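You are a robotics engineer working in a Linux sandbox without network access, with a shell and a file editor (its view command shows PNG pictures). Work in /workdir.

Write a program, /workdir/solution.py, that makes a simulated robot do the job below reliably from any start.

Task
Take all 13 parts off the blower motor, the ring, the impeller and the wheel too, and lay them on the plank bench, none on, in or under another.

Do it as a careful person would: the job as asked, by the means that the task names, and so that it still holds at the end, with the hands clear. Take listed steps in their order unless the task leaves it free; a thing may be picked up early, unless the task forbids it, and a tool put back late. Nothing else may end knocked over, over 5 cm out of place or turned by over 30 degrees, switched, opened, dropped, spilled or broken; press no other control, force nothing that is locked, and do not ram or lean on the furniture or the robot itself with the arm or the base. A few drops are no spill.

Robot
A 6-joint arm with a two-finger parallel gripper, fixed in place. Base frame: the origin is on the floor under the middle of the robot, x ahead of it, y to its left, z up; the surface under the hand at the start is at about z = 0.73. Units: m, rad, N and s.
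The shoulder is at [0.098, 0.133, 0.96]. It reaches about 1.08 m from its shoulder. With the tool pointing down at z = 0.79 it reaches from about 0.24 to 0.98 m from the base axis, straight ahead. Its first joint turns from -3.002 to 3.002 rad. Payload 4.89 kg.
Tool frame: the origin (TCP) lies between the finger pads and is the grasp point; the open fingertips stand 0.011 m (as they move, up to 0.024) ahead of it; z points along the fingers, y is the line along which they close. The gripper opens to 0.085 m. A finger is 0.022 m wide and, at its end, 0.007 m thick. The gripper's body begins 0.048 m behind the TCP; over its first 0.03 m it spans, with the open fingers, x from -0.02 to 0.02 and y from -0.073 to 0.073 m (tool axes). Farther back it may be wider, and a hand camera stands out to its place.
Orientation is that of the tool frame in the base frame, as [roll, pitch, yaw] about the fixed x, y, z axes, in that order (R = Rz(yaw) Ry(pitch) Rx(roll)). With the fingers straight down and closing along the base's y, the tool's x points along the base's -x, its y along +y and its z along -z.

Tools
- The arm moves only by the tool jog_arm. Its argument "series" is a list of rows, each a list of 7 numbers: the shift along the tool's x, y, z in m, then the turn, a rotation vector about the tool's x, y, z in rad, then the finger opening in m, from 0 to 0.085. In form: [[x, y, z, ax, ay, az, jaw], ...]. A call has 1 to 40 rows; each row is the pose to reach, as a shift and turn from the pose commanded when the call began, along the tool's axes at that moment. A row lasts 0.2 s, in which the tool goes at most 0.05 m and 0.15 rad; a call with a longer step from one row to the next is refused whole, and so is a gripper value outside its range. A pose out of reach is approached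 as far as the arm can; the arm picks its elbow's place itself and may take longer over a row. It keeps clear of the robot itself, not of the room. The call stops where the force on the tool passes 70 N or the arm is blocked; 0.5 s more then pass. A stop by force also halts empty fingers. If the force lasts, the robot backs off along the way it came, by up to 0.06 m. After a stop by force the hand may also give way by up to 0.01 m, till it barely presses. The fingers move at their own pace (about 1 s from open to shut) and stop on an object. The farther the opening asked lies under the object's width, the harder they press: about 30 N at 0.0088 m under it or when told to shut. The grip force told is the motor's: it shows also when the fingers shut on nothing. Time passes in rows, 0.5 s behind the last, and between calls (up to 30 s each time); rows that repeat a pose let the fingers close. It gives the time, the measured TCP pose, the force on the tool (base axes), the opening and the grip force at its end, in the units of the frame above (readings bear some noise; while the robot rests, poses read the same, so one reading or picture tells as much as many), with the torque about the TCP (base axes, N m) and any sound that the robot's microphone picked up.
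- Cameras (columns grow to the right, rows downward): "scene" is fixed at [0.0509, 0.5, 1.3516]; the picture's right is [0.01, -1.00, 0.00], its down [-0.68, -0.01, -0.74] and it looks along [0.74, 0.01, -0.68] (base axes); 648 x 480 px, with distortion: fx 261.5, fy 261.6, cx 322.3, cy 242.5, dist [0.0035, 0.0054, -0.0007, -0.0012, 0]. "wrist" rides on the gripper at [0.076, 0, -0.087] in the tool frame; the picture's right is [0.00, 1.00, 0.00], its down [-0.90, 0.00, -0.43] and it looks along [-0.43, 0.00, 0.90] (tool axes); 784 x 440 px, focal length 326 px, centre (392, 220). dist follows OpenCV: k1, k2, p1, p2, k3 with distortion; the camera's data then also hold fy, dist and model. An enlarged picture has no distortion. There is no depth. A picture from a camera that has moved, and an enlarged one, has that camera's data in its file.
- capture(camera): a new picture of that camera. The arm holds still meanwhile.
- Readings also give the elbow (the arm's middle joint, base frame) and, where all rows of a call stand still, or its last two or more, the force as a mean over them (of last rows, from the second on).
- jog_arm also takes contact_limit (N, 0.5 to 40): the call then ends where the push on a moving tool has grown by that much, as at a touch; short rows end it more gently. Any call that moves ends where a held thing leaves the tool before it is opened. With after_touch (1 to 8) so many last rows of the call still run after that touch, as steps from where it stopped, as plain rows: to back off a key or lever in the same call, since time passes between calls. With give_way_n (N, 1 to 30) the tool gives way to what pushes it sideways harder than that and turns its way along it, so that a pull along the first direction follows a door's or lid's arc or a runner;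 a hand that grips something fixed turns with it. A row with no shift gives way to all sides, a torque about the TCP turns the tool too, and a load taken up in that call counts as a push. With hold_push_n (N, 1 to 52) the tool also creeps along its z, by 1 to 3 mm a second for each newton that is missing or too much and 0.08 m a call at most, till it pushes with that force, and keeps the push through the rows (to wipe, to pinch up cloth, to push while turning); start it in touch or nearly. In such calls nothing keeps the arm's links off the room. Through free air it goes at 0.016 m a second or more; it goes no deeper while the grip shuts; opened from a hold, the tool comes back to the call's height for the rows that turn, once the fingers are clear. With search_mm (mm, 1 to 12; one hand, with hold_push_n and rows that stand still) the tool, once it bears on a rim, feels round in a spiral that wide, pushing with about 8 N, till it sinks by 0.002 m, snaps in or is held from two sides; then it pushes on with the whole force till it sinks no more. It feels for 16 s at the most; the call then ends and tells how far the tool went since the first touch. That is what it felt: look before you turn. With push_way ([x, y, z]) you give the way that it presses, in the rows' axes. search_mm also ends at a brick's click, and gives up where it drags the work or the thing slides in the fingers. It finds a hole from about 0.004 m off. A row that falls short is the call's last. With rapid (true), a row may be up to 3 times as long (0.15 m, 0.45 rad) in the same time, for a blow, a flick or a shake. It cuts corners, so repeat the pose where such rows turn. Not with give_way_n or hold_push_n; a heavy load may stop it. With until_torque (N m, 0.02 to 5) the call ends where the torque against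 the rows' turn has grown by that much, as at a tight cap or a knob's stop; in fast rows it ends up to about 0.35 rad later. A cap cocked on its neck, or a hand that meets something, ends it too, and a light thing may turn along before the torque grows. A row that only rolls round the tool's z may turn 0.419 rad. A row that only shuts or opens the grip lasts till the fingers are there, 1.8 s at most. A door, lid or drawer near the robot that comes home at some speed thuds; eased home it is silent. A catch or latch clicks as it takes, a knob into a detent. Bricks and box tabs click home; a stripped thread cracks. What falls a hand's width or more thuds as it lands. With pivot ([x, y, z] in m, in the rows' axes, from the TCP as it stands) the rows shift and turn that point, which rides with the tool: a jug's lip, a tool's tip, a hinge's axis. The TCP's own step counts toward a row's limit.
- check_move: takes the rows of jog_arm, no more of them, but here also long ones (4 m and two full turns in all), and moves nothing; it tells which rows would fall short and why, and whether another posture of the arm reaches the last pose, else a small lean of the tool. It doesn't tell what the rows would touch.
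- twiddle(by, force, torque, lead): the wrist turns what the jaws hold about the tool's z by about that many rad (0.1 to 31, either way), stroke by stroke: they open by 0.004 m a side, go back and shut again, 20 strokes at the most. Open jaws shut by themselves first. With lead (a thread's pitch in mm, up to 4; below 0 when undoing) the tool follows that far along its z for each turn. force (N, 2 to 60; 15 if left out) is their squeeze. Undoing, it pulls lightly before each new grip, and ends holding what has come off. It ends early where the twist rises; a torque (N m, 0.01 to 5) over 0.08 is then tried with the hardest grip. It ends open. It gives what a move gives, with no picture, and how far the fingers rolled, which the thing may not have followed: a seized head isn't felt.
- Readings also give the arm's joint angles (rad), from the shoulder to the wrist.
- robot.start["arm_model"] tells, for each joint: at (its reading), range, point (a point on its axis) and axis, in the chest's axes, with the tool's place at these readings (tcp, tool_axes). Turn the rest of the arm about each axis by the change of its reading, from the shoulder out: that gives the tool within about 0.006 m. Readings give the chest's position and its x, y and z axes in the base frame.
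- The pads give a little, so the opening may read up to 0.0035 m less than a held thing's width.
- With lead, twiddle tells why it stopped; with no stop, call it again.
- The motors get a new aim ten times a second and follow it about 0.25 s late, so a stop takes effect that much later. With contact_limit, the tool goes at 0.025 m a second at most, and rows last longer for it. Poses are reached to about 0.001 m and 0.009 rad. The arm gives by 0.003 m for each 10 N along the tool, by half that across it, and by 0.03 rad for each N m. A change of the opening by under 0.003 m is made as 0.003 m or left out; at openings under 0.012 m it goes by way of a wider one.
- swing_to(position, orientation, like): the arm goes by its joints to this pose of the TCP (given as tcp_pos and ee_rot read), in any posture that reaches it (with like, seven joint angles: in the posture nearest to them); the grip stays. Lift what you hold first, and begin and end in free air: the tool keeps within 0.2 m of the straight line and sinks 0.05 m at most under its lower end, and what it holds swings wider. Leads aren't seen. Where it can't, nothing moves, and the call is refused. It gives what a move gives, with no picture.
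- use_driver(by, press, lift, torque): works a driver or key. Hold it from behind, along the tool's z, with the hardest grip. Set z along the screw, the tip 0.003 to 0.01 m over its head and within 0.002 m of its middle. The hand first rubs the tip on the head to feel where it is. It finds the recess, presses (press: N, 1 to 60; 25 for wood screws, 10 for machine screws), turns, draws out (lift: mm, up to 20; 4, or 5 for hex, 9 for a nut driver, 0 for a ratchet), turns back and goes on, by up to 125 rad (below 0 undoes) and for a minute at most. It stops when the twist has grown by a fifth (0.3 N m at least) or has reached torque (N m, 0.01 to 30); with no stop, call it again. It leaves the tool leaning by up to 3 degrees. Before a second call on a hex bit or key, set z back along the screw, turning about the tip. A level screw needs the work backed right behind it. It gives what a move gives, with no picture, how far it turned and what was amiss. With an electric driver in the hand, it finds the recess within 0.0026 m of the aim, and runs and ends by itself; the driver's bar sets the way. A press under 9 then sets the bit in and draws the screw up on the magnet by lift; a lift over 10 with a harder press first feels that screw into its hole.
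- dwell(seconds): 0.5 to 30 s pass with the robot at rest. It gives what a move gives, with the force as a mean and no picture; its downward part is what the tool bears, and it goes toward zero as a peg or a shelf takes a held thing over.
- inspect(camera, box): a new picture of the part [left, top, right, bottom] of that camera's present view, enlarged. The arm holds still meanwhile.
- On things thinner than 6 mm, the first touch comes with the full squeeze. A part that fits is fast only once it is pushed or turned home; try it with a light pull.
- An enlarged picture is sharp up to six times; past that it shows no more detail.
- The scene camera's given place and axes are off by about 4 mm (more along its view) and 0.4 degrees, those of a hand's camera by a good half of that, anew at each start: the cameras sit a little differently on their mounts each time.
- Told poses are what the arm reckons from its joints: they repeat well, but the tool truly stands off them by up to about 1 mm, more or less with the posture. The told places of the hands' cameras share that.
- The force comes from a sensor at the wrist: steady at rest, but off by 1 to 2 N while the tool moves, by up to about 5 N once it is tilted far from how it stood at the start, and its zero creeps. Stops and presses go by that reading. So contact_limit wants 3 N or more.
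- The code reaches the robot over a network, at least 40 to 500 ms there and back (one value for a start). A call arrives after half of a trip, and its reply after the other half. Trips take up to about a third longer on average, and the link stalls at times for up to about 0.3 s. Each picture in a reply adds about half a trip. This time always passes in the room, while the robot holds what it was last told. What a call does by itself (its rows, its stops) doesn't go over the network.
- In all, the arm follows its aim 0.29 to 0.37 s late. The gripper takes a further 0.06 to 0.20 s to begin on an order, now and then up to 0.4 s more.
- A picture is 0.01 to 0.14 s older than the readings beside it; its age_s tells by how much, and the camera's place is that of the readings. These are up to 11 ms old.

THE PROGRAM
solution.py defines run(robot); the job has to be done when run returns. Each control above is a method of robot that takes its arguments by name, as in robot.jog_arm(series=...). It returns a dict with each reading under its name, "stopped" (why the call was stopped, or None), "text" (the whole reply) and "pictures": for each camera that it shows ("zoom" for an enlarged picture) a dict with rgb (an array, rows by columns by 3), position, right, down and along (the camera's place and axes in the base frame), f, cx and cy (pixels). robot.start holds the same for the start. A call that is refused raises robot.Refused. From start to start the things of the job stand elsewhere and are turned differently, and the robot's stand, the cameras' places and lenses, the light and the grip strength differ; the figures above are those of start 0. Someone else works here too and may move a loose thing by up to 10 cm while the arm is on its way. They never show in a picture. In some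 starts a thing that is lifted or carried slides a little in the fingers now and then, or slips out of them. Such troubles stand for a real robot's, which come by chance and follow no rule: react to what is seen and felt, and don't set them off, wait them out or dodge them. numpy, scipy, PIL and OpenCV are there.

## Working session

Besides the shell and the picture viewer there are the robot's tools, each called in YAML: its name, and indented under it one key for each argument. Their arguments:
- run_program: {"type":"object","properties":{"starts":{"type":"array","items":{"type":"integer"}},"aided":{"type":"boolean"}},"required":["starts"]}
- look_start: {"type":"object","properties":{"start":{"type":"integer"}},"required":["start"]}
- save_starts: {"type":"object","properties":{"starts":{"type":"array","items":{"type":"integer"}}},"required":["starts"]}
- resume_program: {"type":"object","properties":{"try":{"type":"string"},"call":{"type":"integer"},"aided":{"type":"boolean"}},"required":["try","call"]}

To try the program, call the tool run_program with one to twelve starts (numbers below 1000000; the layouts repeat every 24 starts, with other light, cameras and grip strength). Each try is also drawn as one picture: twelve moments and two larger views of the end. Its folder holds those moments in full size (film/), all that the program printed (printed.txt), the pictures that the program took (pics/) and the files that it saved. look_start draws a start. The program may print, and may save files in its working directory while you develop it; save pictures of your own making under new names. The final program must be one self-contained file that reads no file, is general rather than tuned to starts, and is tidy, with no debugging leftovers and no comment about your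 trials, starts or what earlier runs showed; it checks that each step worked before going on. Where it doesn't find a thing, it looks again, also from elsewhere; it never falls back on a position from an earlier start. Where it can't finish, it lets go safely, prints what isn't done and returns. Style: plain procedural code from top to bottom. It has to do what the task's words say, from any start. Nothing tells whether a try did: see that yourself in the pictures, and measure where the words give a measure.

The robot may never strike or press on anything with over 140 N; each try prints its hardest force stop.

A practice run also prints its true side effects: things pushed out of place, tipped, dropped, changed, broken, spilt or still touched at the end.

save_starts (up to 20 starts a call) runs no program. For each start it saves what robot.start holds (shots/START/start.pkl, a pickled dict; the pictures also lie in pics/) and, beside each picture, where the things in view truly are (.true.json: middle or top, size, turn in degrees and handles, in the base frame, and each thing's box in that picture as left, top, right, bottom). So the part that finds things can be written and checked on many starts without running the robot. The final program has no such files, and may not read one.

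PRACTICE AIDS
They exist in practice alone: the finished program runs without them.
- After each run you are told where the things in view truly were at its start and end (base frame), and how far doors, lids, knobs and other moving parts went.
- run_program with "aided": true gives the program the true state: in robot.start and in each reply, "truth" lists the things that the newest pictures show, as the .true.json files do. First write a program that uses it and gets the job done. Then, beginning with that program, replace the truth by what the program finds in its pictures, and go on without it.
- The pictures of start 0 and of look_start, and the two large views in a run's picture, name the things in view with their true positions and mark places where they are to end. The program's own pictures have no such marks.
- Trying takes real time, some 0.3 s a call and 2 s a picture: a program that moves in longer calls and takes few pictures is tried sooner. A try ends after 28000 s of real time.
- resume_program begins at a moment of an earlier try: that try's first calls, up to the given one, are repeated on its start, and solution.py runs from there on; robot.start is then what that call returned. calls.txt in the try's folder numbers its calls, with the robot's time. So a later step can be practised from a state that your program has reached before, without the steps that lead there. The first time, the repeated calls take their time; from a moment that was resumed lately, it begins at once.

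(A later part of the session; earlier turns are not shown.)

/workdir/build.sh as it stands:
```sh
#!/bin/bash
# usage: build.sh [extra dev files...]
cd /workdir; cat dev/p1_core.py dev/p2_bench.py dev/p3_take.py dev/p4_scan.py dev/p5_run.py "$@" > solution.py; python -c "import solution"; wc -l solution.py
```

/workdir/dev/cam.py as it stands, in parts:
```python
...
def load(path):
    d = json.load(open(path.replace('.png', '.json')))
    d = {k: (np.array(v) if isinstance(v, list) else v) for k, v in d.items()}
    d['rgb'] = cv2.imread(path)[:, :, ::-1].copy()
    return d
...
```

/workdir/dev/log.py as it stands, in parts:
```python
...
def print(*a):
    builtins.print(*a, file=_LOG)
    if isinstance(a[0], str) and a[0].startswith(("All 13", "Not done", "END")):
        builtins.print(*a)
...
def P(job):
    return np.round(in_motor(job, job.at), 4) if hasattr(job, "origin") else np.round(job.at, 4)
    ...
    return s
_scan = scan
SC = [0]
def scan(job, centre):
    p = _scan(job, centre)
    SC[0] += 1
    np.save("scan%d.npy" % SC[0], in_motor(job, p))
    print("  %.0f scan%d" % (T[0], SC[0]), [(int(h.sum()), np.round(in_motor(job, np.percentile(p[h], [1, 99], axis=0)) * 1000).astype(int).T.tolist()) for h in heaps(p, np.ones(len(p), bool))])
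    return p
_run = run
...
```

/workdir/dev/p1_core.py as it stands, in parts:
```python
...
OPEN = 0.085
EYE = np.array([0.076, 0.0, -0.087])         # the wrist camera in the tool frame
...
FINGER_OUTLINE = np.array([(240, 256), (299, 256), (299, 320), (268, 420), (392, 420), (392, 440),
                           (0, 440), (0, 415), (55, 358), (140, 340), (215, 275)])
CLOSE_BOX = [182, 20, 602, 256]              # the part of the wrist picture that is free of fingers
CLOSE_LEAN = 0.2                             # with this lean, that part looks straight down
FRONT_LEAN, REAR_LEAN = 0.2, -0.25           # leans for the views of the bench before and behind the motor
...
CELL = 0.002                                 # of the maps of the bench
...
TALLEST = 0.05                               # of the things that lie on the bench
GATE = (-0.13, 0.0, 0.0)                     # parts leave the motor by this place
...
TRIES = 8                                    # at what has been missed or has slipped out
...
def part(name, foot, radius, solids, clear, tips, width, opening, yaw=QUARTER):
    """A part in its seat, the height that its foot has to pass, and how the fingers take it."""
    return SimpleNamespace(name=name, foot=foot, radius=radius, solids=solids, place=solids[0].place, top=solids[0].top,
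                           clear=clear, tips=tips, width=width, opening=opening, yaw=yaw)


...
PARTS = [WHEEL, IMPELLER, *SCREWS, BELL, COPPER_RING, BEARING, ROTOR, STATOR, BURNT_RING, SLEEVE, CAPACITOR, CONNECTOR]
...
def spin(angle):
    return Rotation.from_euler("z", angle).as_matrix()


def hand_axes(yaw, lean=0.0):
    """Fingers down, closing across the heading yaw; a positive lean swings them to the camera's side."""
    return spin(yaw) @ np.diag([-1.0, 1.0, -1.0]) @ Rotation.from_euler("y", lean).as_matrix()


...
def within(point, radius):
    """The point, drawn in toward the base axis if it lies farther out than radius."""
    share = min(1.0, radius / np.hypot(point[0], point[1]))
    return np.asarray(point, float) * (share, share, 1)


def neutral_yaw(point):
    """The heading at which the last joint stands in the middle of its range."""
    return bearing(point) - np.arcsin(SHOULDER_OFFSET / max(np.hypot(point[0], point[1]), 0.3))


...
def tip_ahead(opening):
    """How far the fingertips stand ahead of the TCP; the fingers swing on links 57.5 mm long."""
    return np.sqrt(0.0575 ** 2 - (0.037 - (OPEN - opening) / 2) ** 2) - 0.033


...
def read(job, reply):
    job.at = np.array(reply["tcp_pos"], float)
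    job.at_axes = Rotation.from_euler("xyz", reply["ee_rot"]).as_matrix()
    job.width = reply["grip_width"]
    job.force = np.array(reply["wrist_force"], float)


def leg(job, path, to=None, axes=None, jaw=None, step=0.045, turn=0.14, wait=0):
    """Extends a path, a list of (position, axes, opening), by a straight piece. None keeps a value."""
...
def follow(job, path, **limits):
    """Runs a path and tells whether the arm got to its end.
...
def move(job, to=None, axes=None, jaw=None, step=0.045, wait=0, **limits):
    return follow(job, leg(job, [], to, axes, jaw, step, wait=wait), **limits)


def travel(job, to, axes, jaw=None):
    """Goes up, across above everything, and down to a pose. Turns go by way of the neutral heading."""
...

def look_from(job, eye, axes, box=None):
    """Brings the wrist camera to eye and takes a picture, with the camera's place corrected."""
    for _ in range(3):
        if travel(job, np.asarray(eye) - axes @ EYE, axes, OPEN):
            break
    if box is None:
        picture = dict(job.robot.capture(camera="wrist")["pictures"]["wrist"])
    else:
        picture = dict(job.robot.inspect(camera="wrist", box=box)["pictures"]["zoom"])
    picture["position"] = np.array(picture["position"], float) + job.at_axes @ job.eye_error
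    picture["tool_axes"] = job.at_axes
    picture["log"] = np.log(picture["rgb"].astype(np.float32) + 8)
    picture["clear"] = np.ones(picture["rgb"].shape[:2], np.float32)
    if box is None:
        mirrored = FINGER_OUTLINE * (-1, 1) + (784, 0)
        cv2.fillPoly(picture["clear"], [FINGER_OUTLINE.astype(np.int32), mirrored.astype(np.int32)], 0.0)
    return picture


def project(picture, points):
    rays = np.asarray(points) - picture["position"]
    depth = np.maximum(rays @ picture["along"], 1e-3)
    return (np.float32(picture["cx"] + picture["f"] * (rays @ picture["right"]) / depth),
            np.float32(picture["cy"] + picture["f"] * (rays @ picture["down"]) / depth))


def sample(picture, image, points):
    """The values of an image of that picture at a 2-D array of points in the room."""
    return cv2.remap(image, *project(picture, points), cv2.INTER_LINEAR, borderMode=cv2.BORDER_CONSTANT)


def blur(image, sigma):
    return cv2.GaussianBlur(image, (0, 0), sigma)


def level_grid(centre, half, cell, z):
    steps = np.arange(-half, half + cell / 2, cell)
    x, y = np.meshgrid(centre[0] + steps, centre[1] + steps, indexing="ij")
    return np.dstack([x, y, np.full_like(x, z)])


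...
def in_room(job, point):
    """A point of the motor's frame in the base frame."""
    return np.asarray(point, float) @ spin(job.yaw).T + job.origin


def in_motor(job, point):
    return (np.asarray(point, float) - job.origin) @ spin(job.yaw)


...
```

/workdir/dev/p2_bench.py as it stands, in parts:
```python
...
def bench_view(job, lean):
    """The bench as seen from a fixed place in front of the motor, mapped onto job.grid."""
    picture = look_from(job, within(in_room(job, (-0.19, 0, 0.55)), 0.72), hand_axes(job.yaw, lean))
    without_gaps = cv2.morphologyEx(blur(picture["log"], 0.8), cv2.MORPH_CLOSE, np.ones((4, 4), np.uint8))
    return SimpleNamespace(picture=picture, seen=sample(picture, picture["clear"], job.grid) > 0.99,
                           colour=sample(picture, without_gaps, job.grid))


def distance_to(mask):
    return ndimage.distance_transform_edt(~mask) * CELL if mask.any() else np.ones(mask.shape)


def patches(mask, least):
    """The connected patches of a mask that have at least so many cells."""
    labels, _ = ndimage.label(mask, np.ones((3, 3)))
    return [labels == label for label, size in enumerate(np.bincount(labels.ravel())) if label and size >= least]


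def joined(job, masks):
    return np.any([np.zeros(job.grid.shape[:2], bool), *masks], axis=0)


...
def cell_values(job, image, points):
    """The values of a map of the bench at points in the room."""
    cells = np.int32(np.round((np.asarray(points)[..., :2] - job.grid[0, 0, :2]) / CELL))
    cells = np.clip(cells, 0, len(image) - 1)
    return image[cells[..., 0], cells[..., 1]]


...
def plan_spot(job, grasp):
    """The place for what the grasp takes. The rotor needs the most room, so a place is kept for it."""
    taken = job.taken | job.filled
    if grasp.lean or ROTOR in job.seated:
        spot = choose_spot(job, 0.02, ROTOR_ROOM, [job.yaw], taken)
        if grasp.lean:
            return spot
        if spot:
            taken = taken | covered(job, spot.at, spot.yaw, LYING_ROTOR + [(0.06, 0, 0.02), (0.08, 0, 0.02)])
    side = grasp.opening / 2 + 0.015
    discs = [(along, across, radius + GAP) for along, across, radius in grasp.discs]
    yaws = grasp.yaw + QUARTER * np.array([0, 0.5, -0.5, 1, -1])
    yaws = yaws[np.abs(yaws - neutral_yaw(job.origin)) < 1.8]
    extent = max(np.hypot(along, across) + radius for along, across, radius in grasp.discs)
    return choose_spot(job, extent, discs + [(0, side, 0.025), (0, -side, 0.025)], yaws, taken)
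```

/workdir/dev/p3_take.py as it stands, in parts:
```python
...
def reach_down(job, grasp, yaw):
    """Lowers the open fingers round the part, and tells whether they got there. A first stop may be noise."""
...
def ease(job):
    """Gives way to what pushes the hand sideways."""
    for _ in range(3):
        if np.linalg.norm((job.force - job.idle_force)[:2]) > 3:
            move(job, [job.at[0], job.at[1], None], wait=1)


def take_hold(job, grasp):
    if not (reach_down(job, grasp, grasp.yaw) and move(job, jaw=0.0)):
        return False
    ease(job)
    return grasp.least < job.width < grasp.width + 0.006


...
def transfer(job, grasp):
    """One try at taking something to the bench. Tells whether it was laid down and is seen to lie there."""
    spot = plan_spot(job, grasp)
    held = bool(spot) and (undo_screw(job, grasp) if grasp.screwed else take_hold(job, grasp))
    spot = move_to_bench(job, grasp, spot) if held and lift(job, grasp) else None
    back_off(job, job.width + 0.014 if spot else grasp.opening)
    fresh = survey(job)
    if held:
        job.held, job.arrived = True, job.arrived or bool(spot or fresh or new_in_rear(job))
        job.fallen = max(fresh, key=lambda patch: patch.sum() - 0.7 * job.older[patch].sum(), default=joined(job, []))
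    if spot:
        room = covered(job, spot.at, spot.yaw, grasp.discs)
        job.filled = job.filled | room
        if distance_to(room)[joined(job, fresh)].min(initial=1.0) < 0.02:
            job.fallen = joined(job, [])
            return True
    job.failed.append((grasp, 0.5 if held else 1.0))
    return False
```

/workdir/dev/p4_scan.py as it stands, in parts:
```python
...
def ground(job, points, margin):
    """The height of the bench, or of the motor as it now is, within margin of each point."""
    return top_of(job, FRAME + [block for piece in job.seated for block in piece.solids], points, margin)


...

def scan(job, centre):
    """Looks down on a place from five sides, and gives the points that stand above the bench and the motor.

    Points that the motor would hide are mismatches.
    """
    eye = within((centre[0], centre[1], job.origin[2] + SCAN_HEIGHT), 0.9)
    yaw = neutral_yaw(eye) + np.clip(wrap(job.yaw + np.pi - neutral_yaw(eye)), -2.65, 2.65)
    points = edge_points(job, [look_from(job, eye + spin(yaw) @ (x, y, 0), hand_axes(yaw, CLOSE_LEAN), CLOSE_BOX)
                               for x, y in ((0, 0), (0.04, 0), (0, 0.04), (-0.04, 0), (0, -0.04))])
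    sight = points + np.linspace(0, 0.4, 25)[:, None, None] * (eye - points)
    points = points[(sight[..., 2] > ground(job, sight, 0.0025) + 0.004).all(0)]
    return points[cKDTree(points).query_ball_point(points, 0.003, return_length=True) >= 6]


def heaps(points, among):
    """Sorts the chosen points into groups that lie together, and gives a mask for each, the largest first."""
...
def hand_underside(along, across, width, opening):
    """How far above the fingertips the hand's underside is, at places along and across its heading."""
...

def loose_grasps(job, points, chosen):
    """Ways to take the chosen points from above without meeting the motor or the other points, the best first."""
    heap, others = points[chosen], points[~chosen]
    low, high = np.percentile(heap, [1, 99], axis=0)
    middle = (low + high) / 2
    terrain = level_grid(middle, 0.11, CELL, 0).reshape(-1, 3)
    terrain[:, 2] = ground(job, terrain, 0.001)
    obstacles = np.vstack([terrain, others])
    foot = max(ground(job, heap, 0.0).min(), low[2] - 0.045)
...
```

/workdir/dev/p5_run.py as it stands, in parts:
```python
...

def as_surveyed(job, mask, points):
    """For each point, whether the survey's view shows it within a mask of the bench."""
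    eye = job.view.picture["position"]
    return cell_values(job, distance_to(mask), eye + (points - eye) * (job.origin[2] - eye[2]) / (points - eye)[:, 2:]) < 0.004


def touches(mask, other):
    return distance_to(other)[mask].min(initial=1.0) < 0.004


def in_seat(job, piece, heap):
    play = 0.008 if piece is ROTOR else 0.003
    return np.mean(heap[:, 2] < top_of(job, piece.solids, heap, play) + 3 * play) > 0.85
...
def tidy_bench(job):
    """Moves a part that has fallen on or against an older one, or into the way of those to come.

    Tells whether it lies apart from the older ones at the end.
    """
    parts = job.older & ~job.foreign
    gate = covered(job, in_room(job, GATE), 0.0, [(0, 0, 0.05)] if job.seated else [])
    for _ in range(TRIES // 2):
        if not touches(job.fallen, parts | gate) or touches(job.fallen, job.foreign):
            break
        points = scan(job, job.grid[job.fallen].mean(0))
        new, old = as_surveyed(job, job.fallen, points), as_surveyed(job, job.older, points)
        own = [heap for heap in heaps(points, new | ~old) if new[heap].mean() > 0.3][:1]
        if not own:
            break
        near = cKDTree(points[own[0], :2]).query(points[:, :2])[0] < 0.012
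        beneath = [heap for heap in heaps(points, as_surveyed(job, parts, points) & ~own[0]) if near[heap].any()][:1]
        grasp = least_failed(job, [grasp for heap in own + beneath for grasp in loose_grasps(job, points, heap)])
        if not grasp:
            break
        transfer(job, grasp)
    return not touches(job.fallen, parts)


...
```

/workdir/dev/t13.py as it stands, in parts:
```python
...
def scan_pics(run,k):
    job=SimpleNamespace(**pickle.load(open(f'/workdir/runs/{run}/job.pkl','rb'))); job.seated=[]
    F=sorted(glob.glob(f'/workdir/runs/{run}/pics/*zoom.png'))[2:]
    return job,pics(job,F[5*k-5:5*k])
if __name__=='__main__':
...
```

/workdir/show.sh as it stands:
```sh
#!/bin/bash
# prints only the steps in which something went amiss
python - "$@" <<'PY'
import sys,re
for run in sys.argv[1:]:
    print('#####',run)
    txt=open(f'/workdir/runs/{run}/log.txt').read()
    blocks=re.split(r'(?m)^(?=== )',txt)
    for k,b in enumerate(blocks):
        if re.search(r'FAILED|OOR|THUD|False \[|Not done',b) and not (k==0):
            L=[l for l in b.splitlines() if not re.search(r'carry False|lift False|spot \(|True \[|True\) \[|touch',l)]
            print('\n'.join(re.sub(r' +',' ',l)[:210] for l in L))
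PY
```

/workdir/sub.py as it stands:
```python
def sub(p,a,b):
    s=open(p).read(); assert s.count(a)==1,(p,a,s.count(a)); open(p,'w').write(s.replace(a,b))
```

View /workdir/pics/a.png

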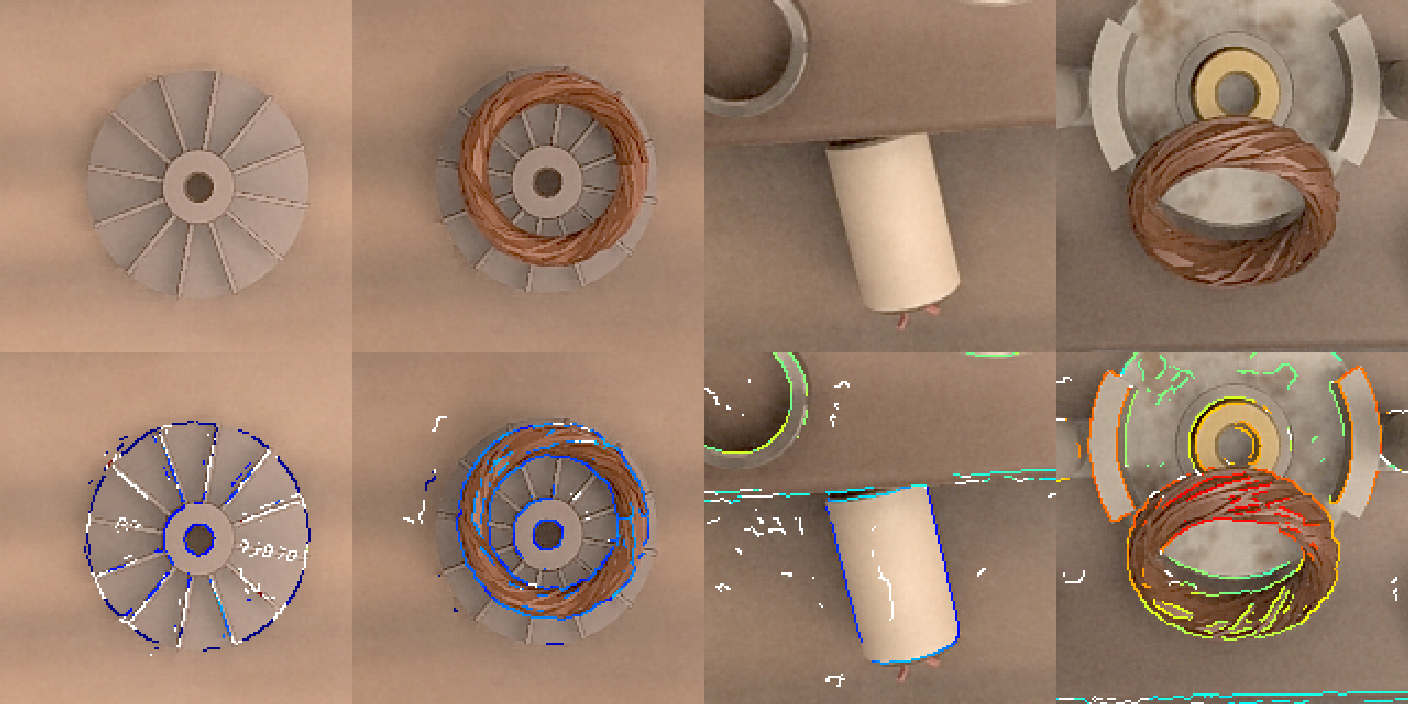

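```bash
cd /workdir; python - <<'EOF'
from sub import sub
import cv2,glob
print(cv2.imread(sorted(glob.glob('runs/018_start4/pics/*zoom.png'))[0]).shape)
p='dev/p1_core.py'
sub(p,'''CLOSE_LEAN = 0.2 ''','''BENCH_BOXES = [[30, 0, 402, 372], [382, 0, 754, 372]]
CLOSE_LEAN = 0.2 ''')
s=open(p).read(); i=s.index('def look_from'); j=s.index('def project')
open(p,'w').write(s[:i]+'''def take_picture(job, box=None):
    """A picture of the wrist camera, or a part of it enlarged, with the camera's place corrected."""
    if box is None:
        box, picture = [0, 0, 784, 440], dict(job.robot.capture(camera="wrist")["pictures"]["wrist"])
    else:
        picture = dict(job.robot.inspect(camera="wrist", box=box)["pictures"]["zoom"])
    picture["position"] = np.array(picture["position"], float) + job.at_axes @ job.eye_error
    picture["tool_axes"] = job.at_axes
    picture["log"] = np.log(picture["rgb"].astype(np.float32) + 8)
    picture["clear"] = np.ones(picture["rgb"].shape[:2], np.float32)
    scale = picture["rgb"].shape[1] / (box[2] - box[0])
    for outline in (FINGER_OUTLINE, FINGER_OUTLINE * (-1, 1) + (784, 0)):
        cv2.fillPoly(picture["clear"], [np.int32((outline - box[:2]) * scale)], 0.0)
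    return picture


def look_from(job, eye, axes, box=None):
    """Brings the wrist camera to eye and takes a picture."""
    for _ in range(3):
        if travel(job, np.asarray(eye) - axes @ EYE, axes, OPEN):
            break
    return take_picture(job, box)


'''+s[j:])
p='dev/p2_bench.py'
s=open(p).read(); i=s.index('    picture = look_from(job, within(in_room(job, (-0.19'); j=s.index('def distance_to')
open(p,'w').write(s[:i]+'''    eye = within(in_room(job, (-0.19, 0, 0.55)), 0.72)
    halves = [look_from(job, eye, hand_axes(job.yaw, lean), BENCH_BOXES[0]), take_picture(job, BENCH_BOXES[1])]
    seen = [sample(half, half["clear"], job.grid) > 0.99 for half in halves]
    without_gaps = [cv2.morphologyEx(blur(half["log"], 1.1), cv2.MORPH_CLOSE, np.ones((5, 5), np.uint8)) for half in halves]
    colours = [sample(half, image, job.grid) for half, image in zip(halves, without_gaps)]
    return SimpleNamespace(eye=eye, seen=seen[0] | seen[1], colour=np.where(seen[0][..., None], *colours))


'''+s[j:])
sub(p,'    side = grasp.opening / 2 + 0.015\n','    side = grasp.width / 2 + 0.023\n')
p='dev/p3_take.py'
sub(p,'''    if not (reach_down(job, grasp, grasp.yaw) and move(job, jaw=0.0)):
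        return False
    ease(job)
    return grasp.least < job.width < grasp.width + 0.006
''','''    """Shuts the fingers on the part. Where they catch something wider beneath it, they try again higher up."""
    if not reach_down(job, grasp, grasp.yaw):
        return False
    for _ in range(4):
        move(job, jaw=0.0)
        ease(job)
        if job.width < grasp.width + 0.005:
            return job.width > grasp.least
        follow(job, leg(job, leg(job, [], jaw=grasp.opening, wait=1), job.aim[0] + (0, 0, 0.004)))
        grasp.drop += 0.004
    return False
''')
sub(p,'job.width + 0.014 if spot else grasp.opening)','min(job.width + 0.014, OPEN if spot else grasp.opening))')
sub(p,'0.5 if held else 1.0','0.35 if held else 1.0')
p='dev/p4_scan.py'
sub(p,'''def scan(job, centre):
    """Looks down on a place from five sides, and gives the points that stand above the bench and the motor.

    Points that the motor would hide are mismatches.
    """
''','''def as_surveyed(job, mask, points):
    """For each point, whether the view of the bench shows it within a mask."""
    rays = points - job.view.eye
    return cell_values(job, distance_to(mask), job.view.eye + rays * (job.origin[2] - job.view.eye[2]) / rays[:, 2:]) < 0.003


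def scan(job, centre):
    """Looks down on a place from five sides, and gives the points that stand above the bench and the motor.

    Points that the motor would hide are mismatches. Low edges count where a part is known to have fallen.
    """
''')
sub(p,'''    sight = points + np''','''    known = as_surveyed(job, job.fallen, points) & ~as_surveyed(job, job.older, points)
    points[known, 2] = np.maximum(points[known, 2], job.origin[2] + 0.006)
    sight = points + np''')
s=open(p).read(); i=s.index('def loose_grasps')
open(p,'w').write(s[:i]+'''def bites(heap):
    """Strips of a heap, given in a heading's axes, that the pads could close on: (along, points, demerit).

    A strip goes right across the heap, or takes in only the first or the last wall that it meets.
    """
    middle = np.percentile(heap[:, 0], [1, 99]).mean()
    for shift in (0, np.median(heap[:, 0]) - middle, -0.005, 0.005, -0.01, 0.01):
        strip = heap[np.abs(heap[:, 0] - middle - shift) < 0.011]
        strip = strip[np.argsort(strip[:, 1])]
        walls = np.split(strip, np.flatnonzero(np.diff(strip[:, 1]) > 0.009) + 1)
        for bite, demerit in [(strip, 0.0)] + ([(walls[0], 0.03), (walls[-1], 0.03)] if len(walls) > 1 else []):
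            if len(bite) >= 12:
                yield middle + shift, bite, demerit + (0.4 * abs(shift) if abs(shift) in (0.005, 0.01) else 0.0)


def loose_grasps(job, points, chosen):
    """Ways to take the chosen points from above without meeting the motor or the other points, the best first."""
    heap = points[chosen]
    low, high = np.percentile(heap, [1, 99], axis=0)
    middle = (low + high) / 2
    terrain = level_grid(middle, 0.11, CELL, 0).reshape(-1, 3)
    terrain[:, 2] = ground(job, terrain, 0.001)
    obstacles = np.vstack([terrain[terrain[:, 2] > job.origin[2]], points[~chosen], (*middle[:2], job.origin[2])])
    foot = max(ground(job, heap, 0.0).min(), low[2] - 0.045)
    way_out = np.linspace(middle, in_room(job, GATE), 30)
    clear = max(ground(job, way_out, 0.06).max(), job.origin[2] + TALLEST)
    grasps = []
    for yaw in (neutral_yaw(middle) + neutral_yaw(job.origin)) / 2 + np.arange(-2.4, 2.4, 0.1):
        own, around = heap @ spin(yaw), obstacles @ spin(yaw)
        for along, bite, demerit in bites(own):
            sides = np.percentile(bite[:, 1], [1, 99], method="nearest")
            ends = [bite[np.abs(bite[:, 1] - side) < 0.003] for side in sides]
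            tops = [np.percentile(end[:, 2], 80) for end in ends]
            across, width = sides.mean(), sides[1] - sides[0] + 0.001
            skew = sum(abs(end[:, 0].mean() - along) for end in ends) + abs(tops[0] - tops[1])
            rest = np.vstack([around, own[np.abs(own[:, 1] - across) > width / 2 + 0.008]]) - (along, across, 0)
            for opening in {min(width + play, OPEN) for play in (0.008, 0.016, 0.028)}:
                tips = max((rest[:, 2] - hand_underside(rest[:, 0], rest[:, 1], width, opening)).max() + 0.001,
                           job.origin[2] + 0.001, min(tops) - 0.025, high[2] - 0.055)
                if opening > width + 0.007 and tips < min(tops) - 0.002:
                    at = spin(yaw) @ (along, across, tips + tip_ahead(width))
                    worth = (min(min(tops) - tips, 0.012) + 0.04 * np.sqrt(opening - width)
                             - 0.7 * skew - 0.1 * width - demerit)
                    grasps.append(SimpleNamespace(at=at, yaw=yaw, lean=0.0, opening=opening, width=width, least=0.4 * width,
                                                  drop=at[2] - foot, clear=clear, screwed=False, worth=worth,
                                                  discs=outline(own[:, :2] - (along, across))))
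    return sorted(grasps, key=lambda grasp: -grasp.worth)
''')
sub(p,'''def bites(heap):''','''def outline(flat):
    """Discs that cover points."""
    cells = np.unique(np.round(flat / 0.015) @ (1, 1j)) * 0.015
    return [(cell.real, cell.imag, 0.008) for cell in cells]


def bites(heap):''')
p='dev/p5_run.py'
s=open(p).read(); i=s.index('def as_surveyed'); j=s.index('def touches')
open(p,'w').write(s[:i]+s[j:])
sub(p,'for _ in range(TRIES // 2):','for _ in range(TRIES):')
EOF
cat > dev/t14.py <<'EOF'
import sys,time; sys.path.insert(0,'/workdir/dev')
from t13 import *
out=[]
for a in sys.argv[1:]:
    run,k,n=a.split(','); job,P=scan_pics(run,int(k)); job.seated=PARTS[int(n):]
    points=in_room(job,np.load(f'/workdir/runs/{run}/scan{k}.npy')); H=heaps(points,np.ones(len(points),bool))
    t=time.time(); G=loose_grasps(job,points,H[0]); print(a,len(G),round(time.time()-t,1))
    im=np.uint8(255*(P[0]['rgb'][...,::-1]/255.)**0.6).copy()
    for g,col in zip(G[:1]+G[10:11],((0,255,0),(0,255,255))):
        print('  ',np.round(in_motor(job,g.at),4),'yaw %.2f w %.4f op %.4f worth %.4f tips %.4f'%(g.yaw,g.width,g.opening,g.worth,g.at[2]-tip_ahead(g.width)-job.origin[2]))
        for s in (-1,1):
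            q=np.array([g.at+spin(g.yaw)@(x,s*(g.opening/2+y),-tip_ahead(g.width)) for x,y in ((-.011,0),(.011,0),(.011,.007),(-.011,.007))])
            cv2.polylines(im,[np.int32(np.c_[project(P[0],q)])],True,col)
    cu,cv_=project(P[0],points[H[0]].mean(0)); cu,cv_=int(np.clip(cu,110,im.shape[1]-110)),int(np.clip(cv_,110,im.shape[0]-110))
    out.append(im[cv_-110:cv_+110,cu-110:cu+110])
cv2.imwrite('/workdir/pics/a.png',cv2.resize(np.hstack(out),None,fx=1.3,fy=1.3))
EOF
python dev/t14.py 018_start12,16,10 018_start12,12,8 018_start4,7,7 018_start3,11,12 018_start17,11,5
```

```text
(440, 784, 3)
018_start12,16,10 93 0.3
   [-0.0115 -0.0001  0.0865] yaw -1.62 w 0.0128 op 0.0408 worth -0.0176 tips 0.0620
   [-0.0116 -0.0006  0.0865] yaw 1.48 w 0.0128 op 0.0288 worth -0.0195 tips 0.0620
018_start12,12,8 478 0.2
   [ 0.0017 -0.002   0.1181] yaw -1.03 w 0.0435 op 0.0715 worth 0.0112 tips 0.0960
   [ 0.004  -0.0016  0.1345] yaw -0.23 w 0.0326 op 0.0606 worth 0.0080 tips 0.1110
018_start4,7,7 146 0.2
   [-0.0275  0.0018  0.1203] yaw 0.15 w 0.0216 op 0.0496 worth 0.0068 tips 0.0960
   [-0.0276  0.002   0.1203] yaw 0.05 w 0.0214 op 0.0374 worth 0.0051 tips 0.0960
018_start3,11,12 404 0.4
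   [-0.1058  0.028   0.0325] yaw 1.77 w 0.0030 op 0.0310 worth 0.0154 tips 0.0081
   [-0.1058  0.028   0.0254] yaw 1.77 w 0.0030 op 0.0110 worth 0.0123 tips 0.0010
018_start17,11,5 577 0.5
   [-0.0025 -0.001   0.12  ] yaw 0.80 w 0.0601 op 0.0850 worth 0.0105 tips 0.1010
   [-0.0e+00  1.0e-04  1.2e-01] yaw 0.60 w 0.0617 op 0.0850 worth 0.0085 tips 0.1014
```

View /workdir/pics/a.png

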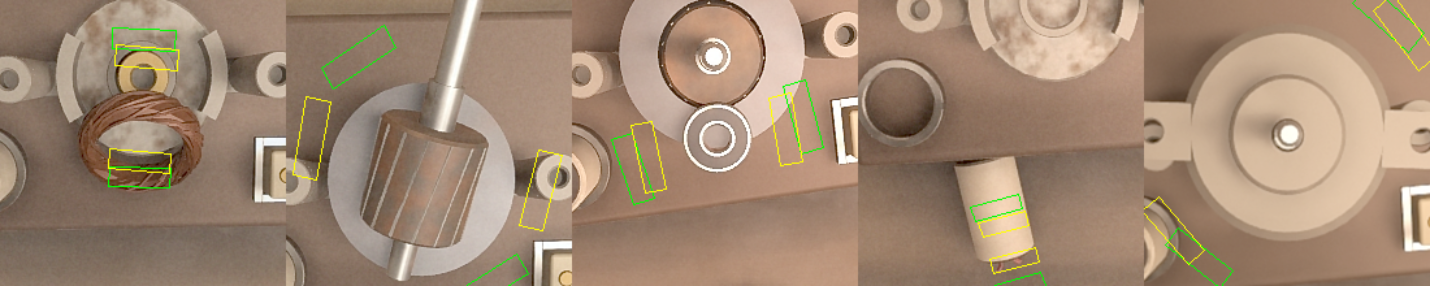

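```bash
cd /workdir; python - <<'EOF'
from sub import sub
p='dev/p4_scan.py'
sub(p,'''                             - 0.7 * skew - 0.1 * width - demerit)''','''                             - 0.7 * skew - 0.1 * width - 0.25 * (np.ptp(own[:, 1]) - width) - demerit)''')
sub(p,'[(walls[0], 0.03), (walls[-1], 0.03)]','[(walls[0], 0.02), (walls[-1], 0.02)]')
EOF
python dev/t14.py 018_start12,16,10 018_start12,12,8 018_start4,7,7 018_start3,11,12 018_start17,11,5 018_start3,4,5 018_start3,2,4
cat > dev/x.py <<'EOF'


def run(robot):
    for box in ([30, 0, 402, 372], [100, 0, 400, 330], [100,0,690,170]):
        r = robot.inspect(camera="wrist", box=box)
        p = r["pictures"]["zoom"]; print(box, p["rgb"].shape, p["f"], p["cx"], p["cy"], r["text"][:200])
EOF
./build.sh dev/x.py
```

```text
018_start12,16,10 93 0.3
   [-0.0115 -0.0001  0.0865] yaw -1.62 w 0.0128 op 0.0408 worth -0.0138 tips 0.0620
   [-0.0116 -0.0006  0.0865] yaw 1.48 w 0.0128 op 0.0288 worth -0.0157 tips 0.0620
018_start12,12,8 478 0.3
   [ 0.004  -0.0016  0.131 ] yaw -0.23 w 0.0326 op 0.0406 worth 0.0084 tips 0.1075
   [ 0.004  -0.0015  0.1344] yaw -0.13 w 0.0336 op 0.0496 worth 0.0034 tips 0.1110
018_start4,7,7 146 0.2
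   [-0.0275  0.0018  0.1203] yaw 0.15 w 0.0216 op 0.0496 worth 0.0069 tips 0.0960
   [-0.0276  0.002   0.1203] yaw 0.05 w 0.0214 op 0.0374 worth 0.0053 tips 0.0960
018_start3,11,12 404 0.4
   [-0.0882  0.0318  0.0249] yaw 0.17 w 0.0276 op 0.0556 worth 0.0125 tips 0.0010
   [-0.0832  0.0325  0.0249] yaw 0.17 w 0.0277 op 0.0557 worth 0.0106 tips 0.0010
018_start17,11,5 577 0.4
   [-0.0025 -0.001   0.12  ] yaw 0.80 w 0.0601 op 0.0850 worth 0.0094 tips 0.1010
   [-0.0007  0.0005  0.12  ] yaw -1.30 w 0.0616 op 0.0850 worth 0.0068 tips 0.1014
018_start3,4,5 670 0.3
   [-0.1353  0.0011  0.0203] yaw 1.26 w 0.0590 op 0.0850 worth 0.0113 tips 0.0010
   [-0.1356  0.0011  0.0201] yaw 1.36 w 0.0595 op 0.0850 worth 0.0098 tips 0.0010
018_start3,2,4 702 0.2
   [-0.1321  0.0174  0.0254] yaw 1.57 w 0.0058 op 0.0338 worth 0.0126 tips 0.0010
   [-0.1321  0.0177  0.0254] yaw -1.53 w 0.0058 op 0.0338 worth 0.0124 tips 0.0010
969 solution.py
```

resume_program:
  try: "runs/016_start4"
  call: 1

```text
start 4: the program ran to its end; ended at 2 s after 3 calls; force stops 0; side effects: none; picture: runs/019_start4/film.png
truly, at the start (base frame, m): plank bench top [0.7, -0.09, 0.73], turned -90.0 degrees; burnt wire ring middle [0.73, 0.4, 0.777], turned -90.0 degrees; round stator middle [0.73, 0.4, 0.805], turned -90.0 degrees; aluminium end bell middle [0.73, 0.4, 0.841], turned -90.0 degrees; bell screw middle [0.73, 0.361, 0.842], turned -90.0 degrees; black impeller middle [0.73, 0.4, 0.872], turned -90.0 degrees; rusty belt wheel middle [0.73, 0.4, 0.887], turned -90.0 degrees; old white capacitor middle [0.696, 0.462, 0.787], turned -90.0 degrees; beige connector block middle [0.694, 0.338, 0.776], turned -90.0 degrees; cross screwdriver middle [0.739, 0.153,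 0.745], turned 102.0 degrees
truly, at the end (base frame, m): plank bench top [0.7, -0.09, 0.73], turned -90.0 degrees; burnt wire ring middle [0.73, 0.4, 0.777], turned -90.0 degrees; round stator middle [0.73, 0.4, 0.805], turned -90.0 degrees; aluminium end bell middle [0.73, 0.4, 0.841], turned -90.0 degrees; bell screw middle [0.73, 0.44, 0.842], turned -90.0 degrees; bell screw middle [0.73, 0.361, 0.842], turned -90.0 degrees; black impeller middle [0.73, 0.4, 0.872], turned -90.0 degrees; rusty belt wheel middle [0.73, 0.4, 0.887], turned -90.0 degrees; old white capacitor middle [0.696, 0.462, 0.787], turned -90.0 degrees; beige connector block middle [0.694, 0.338, 0.776], turned -90.0 degrees
[30, 0, 402, 372] (440, 784, 3) 385.7 463.7 260.2 1.18 times; it has an f, cx and cy of its own
[100, 0, 400, 330] (440, 784, 3) 434.8 522.7 293.3 1.33 times; it has an f, cx and cy of its own
[100, 0, 690, 170] (440, 784, 3) 433.3 388.0 292.3 1.33 times; it has an f, cx and cy of its own
```

```bash
cd /workdir; python - <<'EOF'
from sub import sub
sub('dev/p1_core.py','BENCH_BOXES = [[30, 0, 402, 372], [382, 0, 754, 372]]','BENCH_BOXES = [[left, top, left + 392, top + 220] for top in (0, 200) for left in (10, 382)]')
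p='dev/p2_bench.py'
s=open(p).read(); i=s.index('    halves = '); j=s.index('def distance_to')
open(p,'w').write(s[:i]+'''    view = SimpleNamespace(eye=eye, seen=joined(job, []), colour=np.zeros(job.grid.shape, np.float32))
    for box in BENCH_BOXES:
        picture = take_picture(job, box) if view.seen.any() else look_from(job, eye, hand_axes(job.yaw, lean), box)
        without_gaps = cv2.morphologyEx(blur(picture["log"], 1.0), cv2.MORPH_CLOSE, np.ones((4, 4), np.uint8))
        seen = sample(picture, picture["clear"], job.grid) > 0.99
        view.colour[seen], view.seen[seen] = sample(picture, without_gaps, job.grid)[seen], True
    return view


'''+s[j:])
s=open('dev/log.py').read()
s=s.replace('''_scan = scan
''','''_survey = survey
SV = [0]
def survey(job):
    r = _survey(job)
    SV[0] += 1
    im = np.uint8(255 * (np.clip(np.exp(job.view.colour) - 8, 0, 255) / 255) ** 0.7)[..., ::-1].copy()
    for m, c in ((job.taken, (255, 255, 0)), (job.foreign, (255, 0, 255)), (joined(job, r), (0, 255, 0))):
        im[ndimage.binary_dilation(m) & ~m] = c
    cv2.imwrite("survey%02d.png" % SV[0], im[70:400, 60:540][::-1, ::-1])
    print("  fresh", [(int(p.sum()), np.round(in_motor(job, job.grid[p].mean(0))[:2], 2).tolist()) for p in r], len(patches(job.taken & ~job.foreign, 8)))
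    return r
_scan = scan
''')
s=s.replace('''    np.save("scan%d.npy" % SC[0], in_motor(job, p))
''','''    np.save("scan%d.npy" % SC[0], in_motor(job, p))
    pickle.dump(LAST[-5:], open("scan%d.pkl" % SC[0], "wb"))
''')
s=s.replace('''_survey = survey
''','''LAST = []
_take_picture = take_picture
def take_picture(job, box=None):
    p = _take_picture(job, box)
    LAST[:] = LAST[-4:] + [{k: v for k, v in p.items() if k not in ("log", "clear")}]
    return p
_survey = survey
''')
open('dev/log.py','w').write(s)
s=open('dev/t13.py').read()
s=s.replace('''    F=sorted(glob.glob(f'/workdir/runs/{run}/pics/*zoom.png'))[2:]
''','''    import os
    if os.path.exists(f'/workdir/runs/{run}/scan{k}.pkl'):
        P=pickle.load(open(f'/workdir/runs/{run}/scan{k}.pkl','rb'))
        for p in P: p['log']=np.log(p['rgb'].astype(np.float32)+8)
        return job,P
    F=sorted(glob.glob(f'/workdir/runs/{run}/pics/*zoom.png'))[2:]
''')
open('dev/t13.py','w').write(s)
EOF
sed -i 's/spot \\(|True/spot \\(|fresh|True/' show.sh; df -h /workdir | tail -1; du -sh runs; ./build.sh dev/log.py dev/inject.py
```

```text
/dev/vda        252G  2.2G   80G   3% /
680M	runs
1081 solution.py
```

run_program:
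  starts: [4,12,18,22,23,0]

```text
start 4: the program ran to its end; ended at 1213 s after 591 calls; force stops 0; side effects: none; picture: runs/020_start4/film.png
truly, at the start (base frame, m): plank bench top [0.7, -0.09, 0.73], turned -90.0 degrees; burnt wire ring middle [0.73, 0.4, 0.777], turned -90.0 degrees; round stator middle [0.73, 0.4, 0.805], turned -90.0 degrees; aluminium end bell middle [0.73, 0.4, 0.841], turned -90.0 degrees; bell screw middle [0.73, 0.361, 0.842], turned -90.0 degrees; black impeller middle [0.73, 0.4, 0.872], turned -90.0 degrees; rusty belt wheel middle [0.73, 0.4, 0.887], turned -90.0 degrees; old white capacitor middle [0.696, 0.462, 0.787], turned -90.0 degrees; beige connector block middle [0.694, 0.338, 0.776], turned -90.0 degrees; cross screwdriver middle [0.739, 0.153, 0.745], turned 102.0 degrees
truly, at the end (base frame, m): plank bench top [0.7, -0.09, 0.73], turned -90.0 degrees; bronze sleeve middle [0.53, 0.454, 0.739], turned -3.0 degrees; burnt wire ring middle [0.41, 0.61, 0.736], turned -90.0 degrees; round stator middle [0.411, 0.421, 0.75], turned -90.0 degrees; cage rotor middle [0.438, 0.275, 0.746], turned -152.0 degrees; shaft bearing middle [0.48, 0.751, 0.733], turned -47.0 degrees; aluminium end bell middle [0.604, 0.21, 0.746], turned -99.0 degrees; copper wire ring middle [0.571, 0.531, 0.736], turned -135.0 degrees; bell screw middle [0.649, 0.362, 0.734], turned -164.0 degrees; bell screw middle [0.45, 0.491, 0.738], turned -149.0 degrees; black impeller middle [0.619, 0.611, 0.737], turned -90.0 degrees; rusty belt wheel middle [0.581, 0.691, 0.738], turned -90.0 degrees; old white capacitor middle [0.422, 0.068, 0.743], turned 180.0 degrees; beige connector block middle [0.56, 0.31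, 0.741], turned -90.0 degrees
Not done: the left bell screw may lie on or against another part.
END 1212.9

start 12: the program ran to its end; ended at 857 s after 337 calls; force stops 0; side effects: none; picture: runs/020_start12/film.png
truly, at the start (base frame, m): plank bench top [0.65, 0.01, 0.73], turned -90.0 degrees; burnt wire ring middle [0.68, 0.5, 0.777], turned -90.0 degrees; round stator middle [0.68, 0.5, 0.805], turned -90.0 degrees; aluminium end bell middle [0.68, 0.5, 0.841], turned -90.0 degrees; bell screw middle [0.68, 0.54, 0.842], turned -90.0 degrees; bell screw middle [0.68, 0.46, 0.842], turned -90.0 degrees; black impeller middle [0.68, 0.5, 0.872], turned -90.0 degrees; rusty belt wheel middle [0.68, 0.5, 0.887], turned -90.0 degrees; old white capacitor middle [0.646, 0.562, 0.787], turned -90.0 degrees; beige connector block middle [0.644, 0.438, 0.776], turned -90.0 degrees
truly, at the end (base frame, m): plank bench top [0.65, 0.01, 0.73], turned -90.0 degrees; bronze sleeve middle [0.61, 0.32, 0.74], turned -135.0 degrees; burnt wire ring middle [0.492, 0.435, 0.736], turned -90.0 degrees; round stator middle [0.39, 0.529, 0.75], turned -86.0 degrees; cage rotor middle [0.41, 0.604, 0.746], turned -94.0 degrees; shaft bearing middle [0.36, 0.409, 0.733], turned -92.0 degrees; aluminium end bell middle [0.56, 0.72, 0.746], turned -132.0 degrees; copper wire ring middle [0.519, 0.32, 0.736], turned -91.0 degrees; bell screw middle [0.36, 0.659, 0.738], turned 115.0 degrees; bell screw middle [0.62, 0.25, 0.738], turned 127.0 degrees; black impeller middle [0.45, 0.769, 0.737], turned -91.0 degrees; rusty belt wheel middle [0.36, 0.722, 0.738], turned -90.0 degrees; old white capacitor middle [0.421, 0.158, 0.743], turned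 -58.0 degrees; beige connector block middle [0.491, 0.541, 0.741], turned -90.0 degrees
All 13 parts lie apart on the bench.
END 855.1

start 18: the program ran to its end; ended at 1528 s after 630 calls; force stops 0; side effects: none; picture: runs/020_start18/film.png
truly, at the start (base frame, m): plank bench top [0.7, 0.06, 0.73], turned -90.0 degrees; burnt wire ring middle [0.73, 0.55, 0.777], turned -90.0 degrees; round stator middle [0.73, 0.55, 0.805], turned -90.0 degrees; aluminium end bell middle [0.73, 0.55, 0.841], turned -90.0 degrees; bell screw middle [0.73, 0.511, 0.842], turned -90.0 degrees; black impeller middle [0.73, 0.55, 0.872], turned -90.0 degrees; rusty belt wheel middle [0.73, 0.55, 0.887], turned -90.0 degrees; old white capacitor middle [0.696, 0.612, 0.787], turned -90.0 degrees; beige connector block middle [0.694, 0.488, 0.776], turned -90.0 degrees; cross screwdriver middle [0.68, 0.246, 0.745], turned 120.0 degrees
truly, at the end (base frame, m): plank bench top [0.7, 0.06, 0.73], turned -90.0 degrees; bronze sleeve middle [0.459, 0.7, 0.74], turned -135.0 degrees; burnt wire ring middle [0.579, 0.399, 0.736], turned -46.0 degrees; round stator middle [0.421, 0.602, 0.759], turned -54.0 degrees; cage rotor middle [0.53, 0.72, 0.746], turned -126.0 degrees; shaft bearing middle [0.591, 0.26, 0.733], turned -81.0 degrees; aluminium end bell middle [0.401, 0.5, 0.746], turned -90.0 degrees; copper wire ring middle [0.379, 0.681, 0.736], turned -88.0 degrees; bell screw middle [0.421, 0.31, 0.738], turned 107.0 degrees; bell screw middle [0.512, 0.261, 0.734], turned -96.0 degrees; black impeller middle [0.4, 0.79, 0.737], turned -14.0 degrees; rusty belt wheel middle [0.389, 0.382, 0.738], turned -93.0 degrees; old white capacitor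 middle [0.523, 0.551, 0.752], turned -39.0 degrees; beige connector block middle [0.55, 0.471, 0.741], turned -90.0 degrees
All 13 parts lie apart on the bench.
END 1526.2

start 22: the program ran to its end; ended at 958 s after 459 calls; force stops 0; side effects: none; picture: runs/020_start22/film.png
truly, at the start (base frame, m): plank bench top [0.65, -0.04, 0.73], turned -90.0 degrees; burnt wire ring middle [0.68, 0.45, 0.777], turned -90.0 degrees; round stator middle [0.68, 0.45, 0.805], turned -90.0 degrees; aluminium end bell middle [0.68, 0.45, 0.841], turned -90.0 degrees; bell screw middle [0.68, 0.49, 0.842], turned -90.0 degrees; bell screw middle [0.68, 0.41, 0.842], turned -90.0 degrees; black impeller middle [0.68, 0.45, 0.872], turned -90.0 degrees; rusty belt wheel middle [0.68, 0.45, 0.887], turned -90.0 degrees; old white capacitor middle [0.646, 0.512, 0.787], turned -90.0 degrees; beige connector block middle [0.644, 0.388, 0.776], turned -90.0 degrees
truly, at the end (base frame, m): plank bench top [0.65, -0.04, 0.73], turned -90.0 degrees; burnt wire ring middle [0.677, 0.45, 0.777], turned -91.0 degrees; round stator middle [0.683, 0.45, 0.805], turned -89.0 degrees; cage rotor middle [0.685, 0.45, 0.837], turned -90.0 degrees; shaft bearing middle [0.47, 0.17, 0.733], turned -89.0 degrees; aluminium end bell middle [0.659, 0.629, 0.746], turned -160.0 degrees; copper wire ring middle [0.569, 0.72, 0.736], turned -135.0 degrees; bell screw middle [0.47, 0.73, 0.738], turned 119.0 degrees; bell screw middle [0.538, 0.622, 0.738], turned 151.0 degrees; black impeller middle [0.369, 0.68, 0.737], turned -90.0 degrees; rusty belt wheel middle [0.457, 0.452, 0.738], turned -132.0 degrees; old white capacitor middle [0.407, 0.179,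 0.752], turned -84.0 degrees; beige connector block middle [0.46, 0.661, 0.741], turned -112.0 degrees
Not done: a loose part still lies on or against the motor.
END 957.7

start 23: the program ran to its end; ended at 904 s after 360 calls; force stops 0; side effects: none; picture: runs/020_start23/film.png
truly, at the start (base frame, m): plank bench top [0.6, 0.01, 0.73], turned -90.0 degrees; burnt wire ring middle [0.63, 0.5, 0.777], turned -90.0 degrees; round stator middle [0.63, 0.5, 0.805], turned -90.0 degrees; aluminium end bell middle [0.63, 0.5, 0.841], turned -90.0 degrees; bell screw middle [0.63, 0.54, 0.842], turned -90.0 degrees; bell screw middle [0.63, 0.46, 0.842], turned -90.0 degrees; black impeller middle [0.63, 0.5, 0.872], turned -90.0 degrees; rusty belt wheel middle [0.63, 0.5, 0.887], turned -90.0 degrees; old white capacitor middle [0.596, 0.562, 0.787], turned -90.0 degrees; beige connector block middle [0.594, 0.438, 0.776], turned -90.0 degrees; cross screwdriver middle [0.632, 0.188, 0.745], turned 67.0 degrees
truly, at the end (base frame, m): plank bench top [0.6, 0.01, 0.73], turned -90.0 degrees; bronze sleeve middle [0.401, 0.217, 0.74], turned -120.0 degrees; burnt wire ring middle [0.531, 0.72, 0.736], turned -135.0 degrees; round stator middle [0.399, 0.679, 0.75], turned -108.0 degrees; cage rotor middle [0.4, 0.493, 0.746], turned -88.0 degrees; shaft bearing middle [0.31, 0.22, 0.733], turned -89.0 degrees; aluminium end bell middle [0.491, 0.16, 0.746], turned -90.0 degrees; copper wire ring middle [0.321, 0.37, 0.736], turned -90.0 degrees; bell screw middle [0.31, 0.28, 0.738], turned 109.0 degrees; bell screw middle [0.391, 0.29, 0.738], turned 102.0 degrees; black impeller middle [0.45, 0.78, 0.737], turned -90.0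 degrees; rusty belt wheel middle [0.516, 0.352, 0.738], turned -103.0 degrees; old white capacitor middle [0.451, 0.28, 0.752], turned -90.0 degrees; beige connector block middle [0.411, 0.358, 0.741], turned -90.0 degrees
All 13 parts lie apart on the bench.
END 903.1

start 0: the program ran to its end; ended at 1130 s after 434 calls; force stops 0; side effects: none; picture: runs/020_start0/film.png
truly, at the start (base frame, m): plank bench top [0.65, 0.06, 0.73], turned -90.0 degrees; burnt wire ring middle [0.68, 0.55, 0.777], turned -90.0 degrees; round stator middle [0.68, 0.55, 0.805], turned -90.0 degrees; aluminium end bell middle [0.68, 0.55, 0.841], turned -90.0 degrees; black impeller middle [0.68, 0.55, 0.872], turned -90.0 degrees; rusty belt wheel middle [0.68, 0.55, 0.887], turned -90.0 degrees; old white capacitor middle [0.646, 0.612, 0.787], turned -90.0 degrees; beige connector block middle [0.644, 0.488, 0.776], turned -90.0 degrees; cross screwdriver middle [0.68, 0.188, 0.745], turned 78.0 degrees
truly, at the end (base frame, m): plank bench top [0.65, 0.06, 0.73], turned -90.0 degrees; bronze sleeve middle [0.421, 0.71, 0.74], turned -90.0 degrees; burnt wire ring middle [0.44, 0.79, 0.736], turned -135.0 degrees; round stator middle [0.345, 0.639, 0.75], turned -90.0 degrees; cage rotor middle [0.424, 0.171, 0.746], turned 141.0 degrees; shaft bearing middle [0.557, 0.544, 0.733], turned -105.0 degrees; aluminium end bell middle [0.56, 0.379, 0.746], turned -67.0 degrees; copper wire ring middle [0.38, 0.379, 0.736], turned -94.0 degrees; bell screw middle [0.6, 0.33, 0.738], turned 117.0 degrees; bell screw middle [0.57, 0.26, 0.738], turned 170.0 degrees; black impeller middle [0.35, 0.76, 0.737], turned -90.0 degrees; rusty belt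 wheel middle [0.425, 0.518, 0.738], turned -83.0 degrees; old white capacitor middle [0.52, 0.75, 0.752], turned 0.0 degrees; beige connector block middle [0.559, 0.596, 0.741], turned -71.0 degrees
All 13 parts lie apart on the bench.
END 1127.3
```

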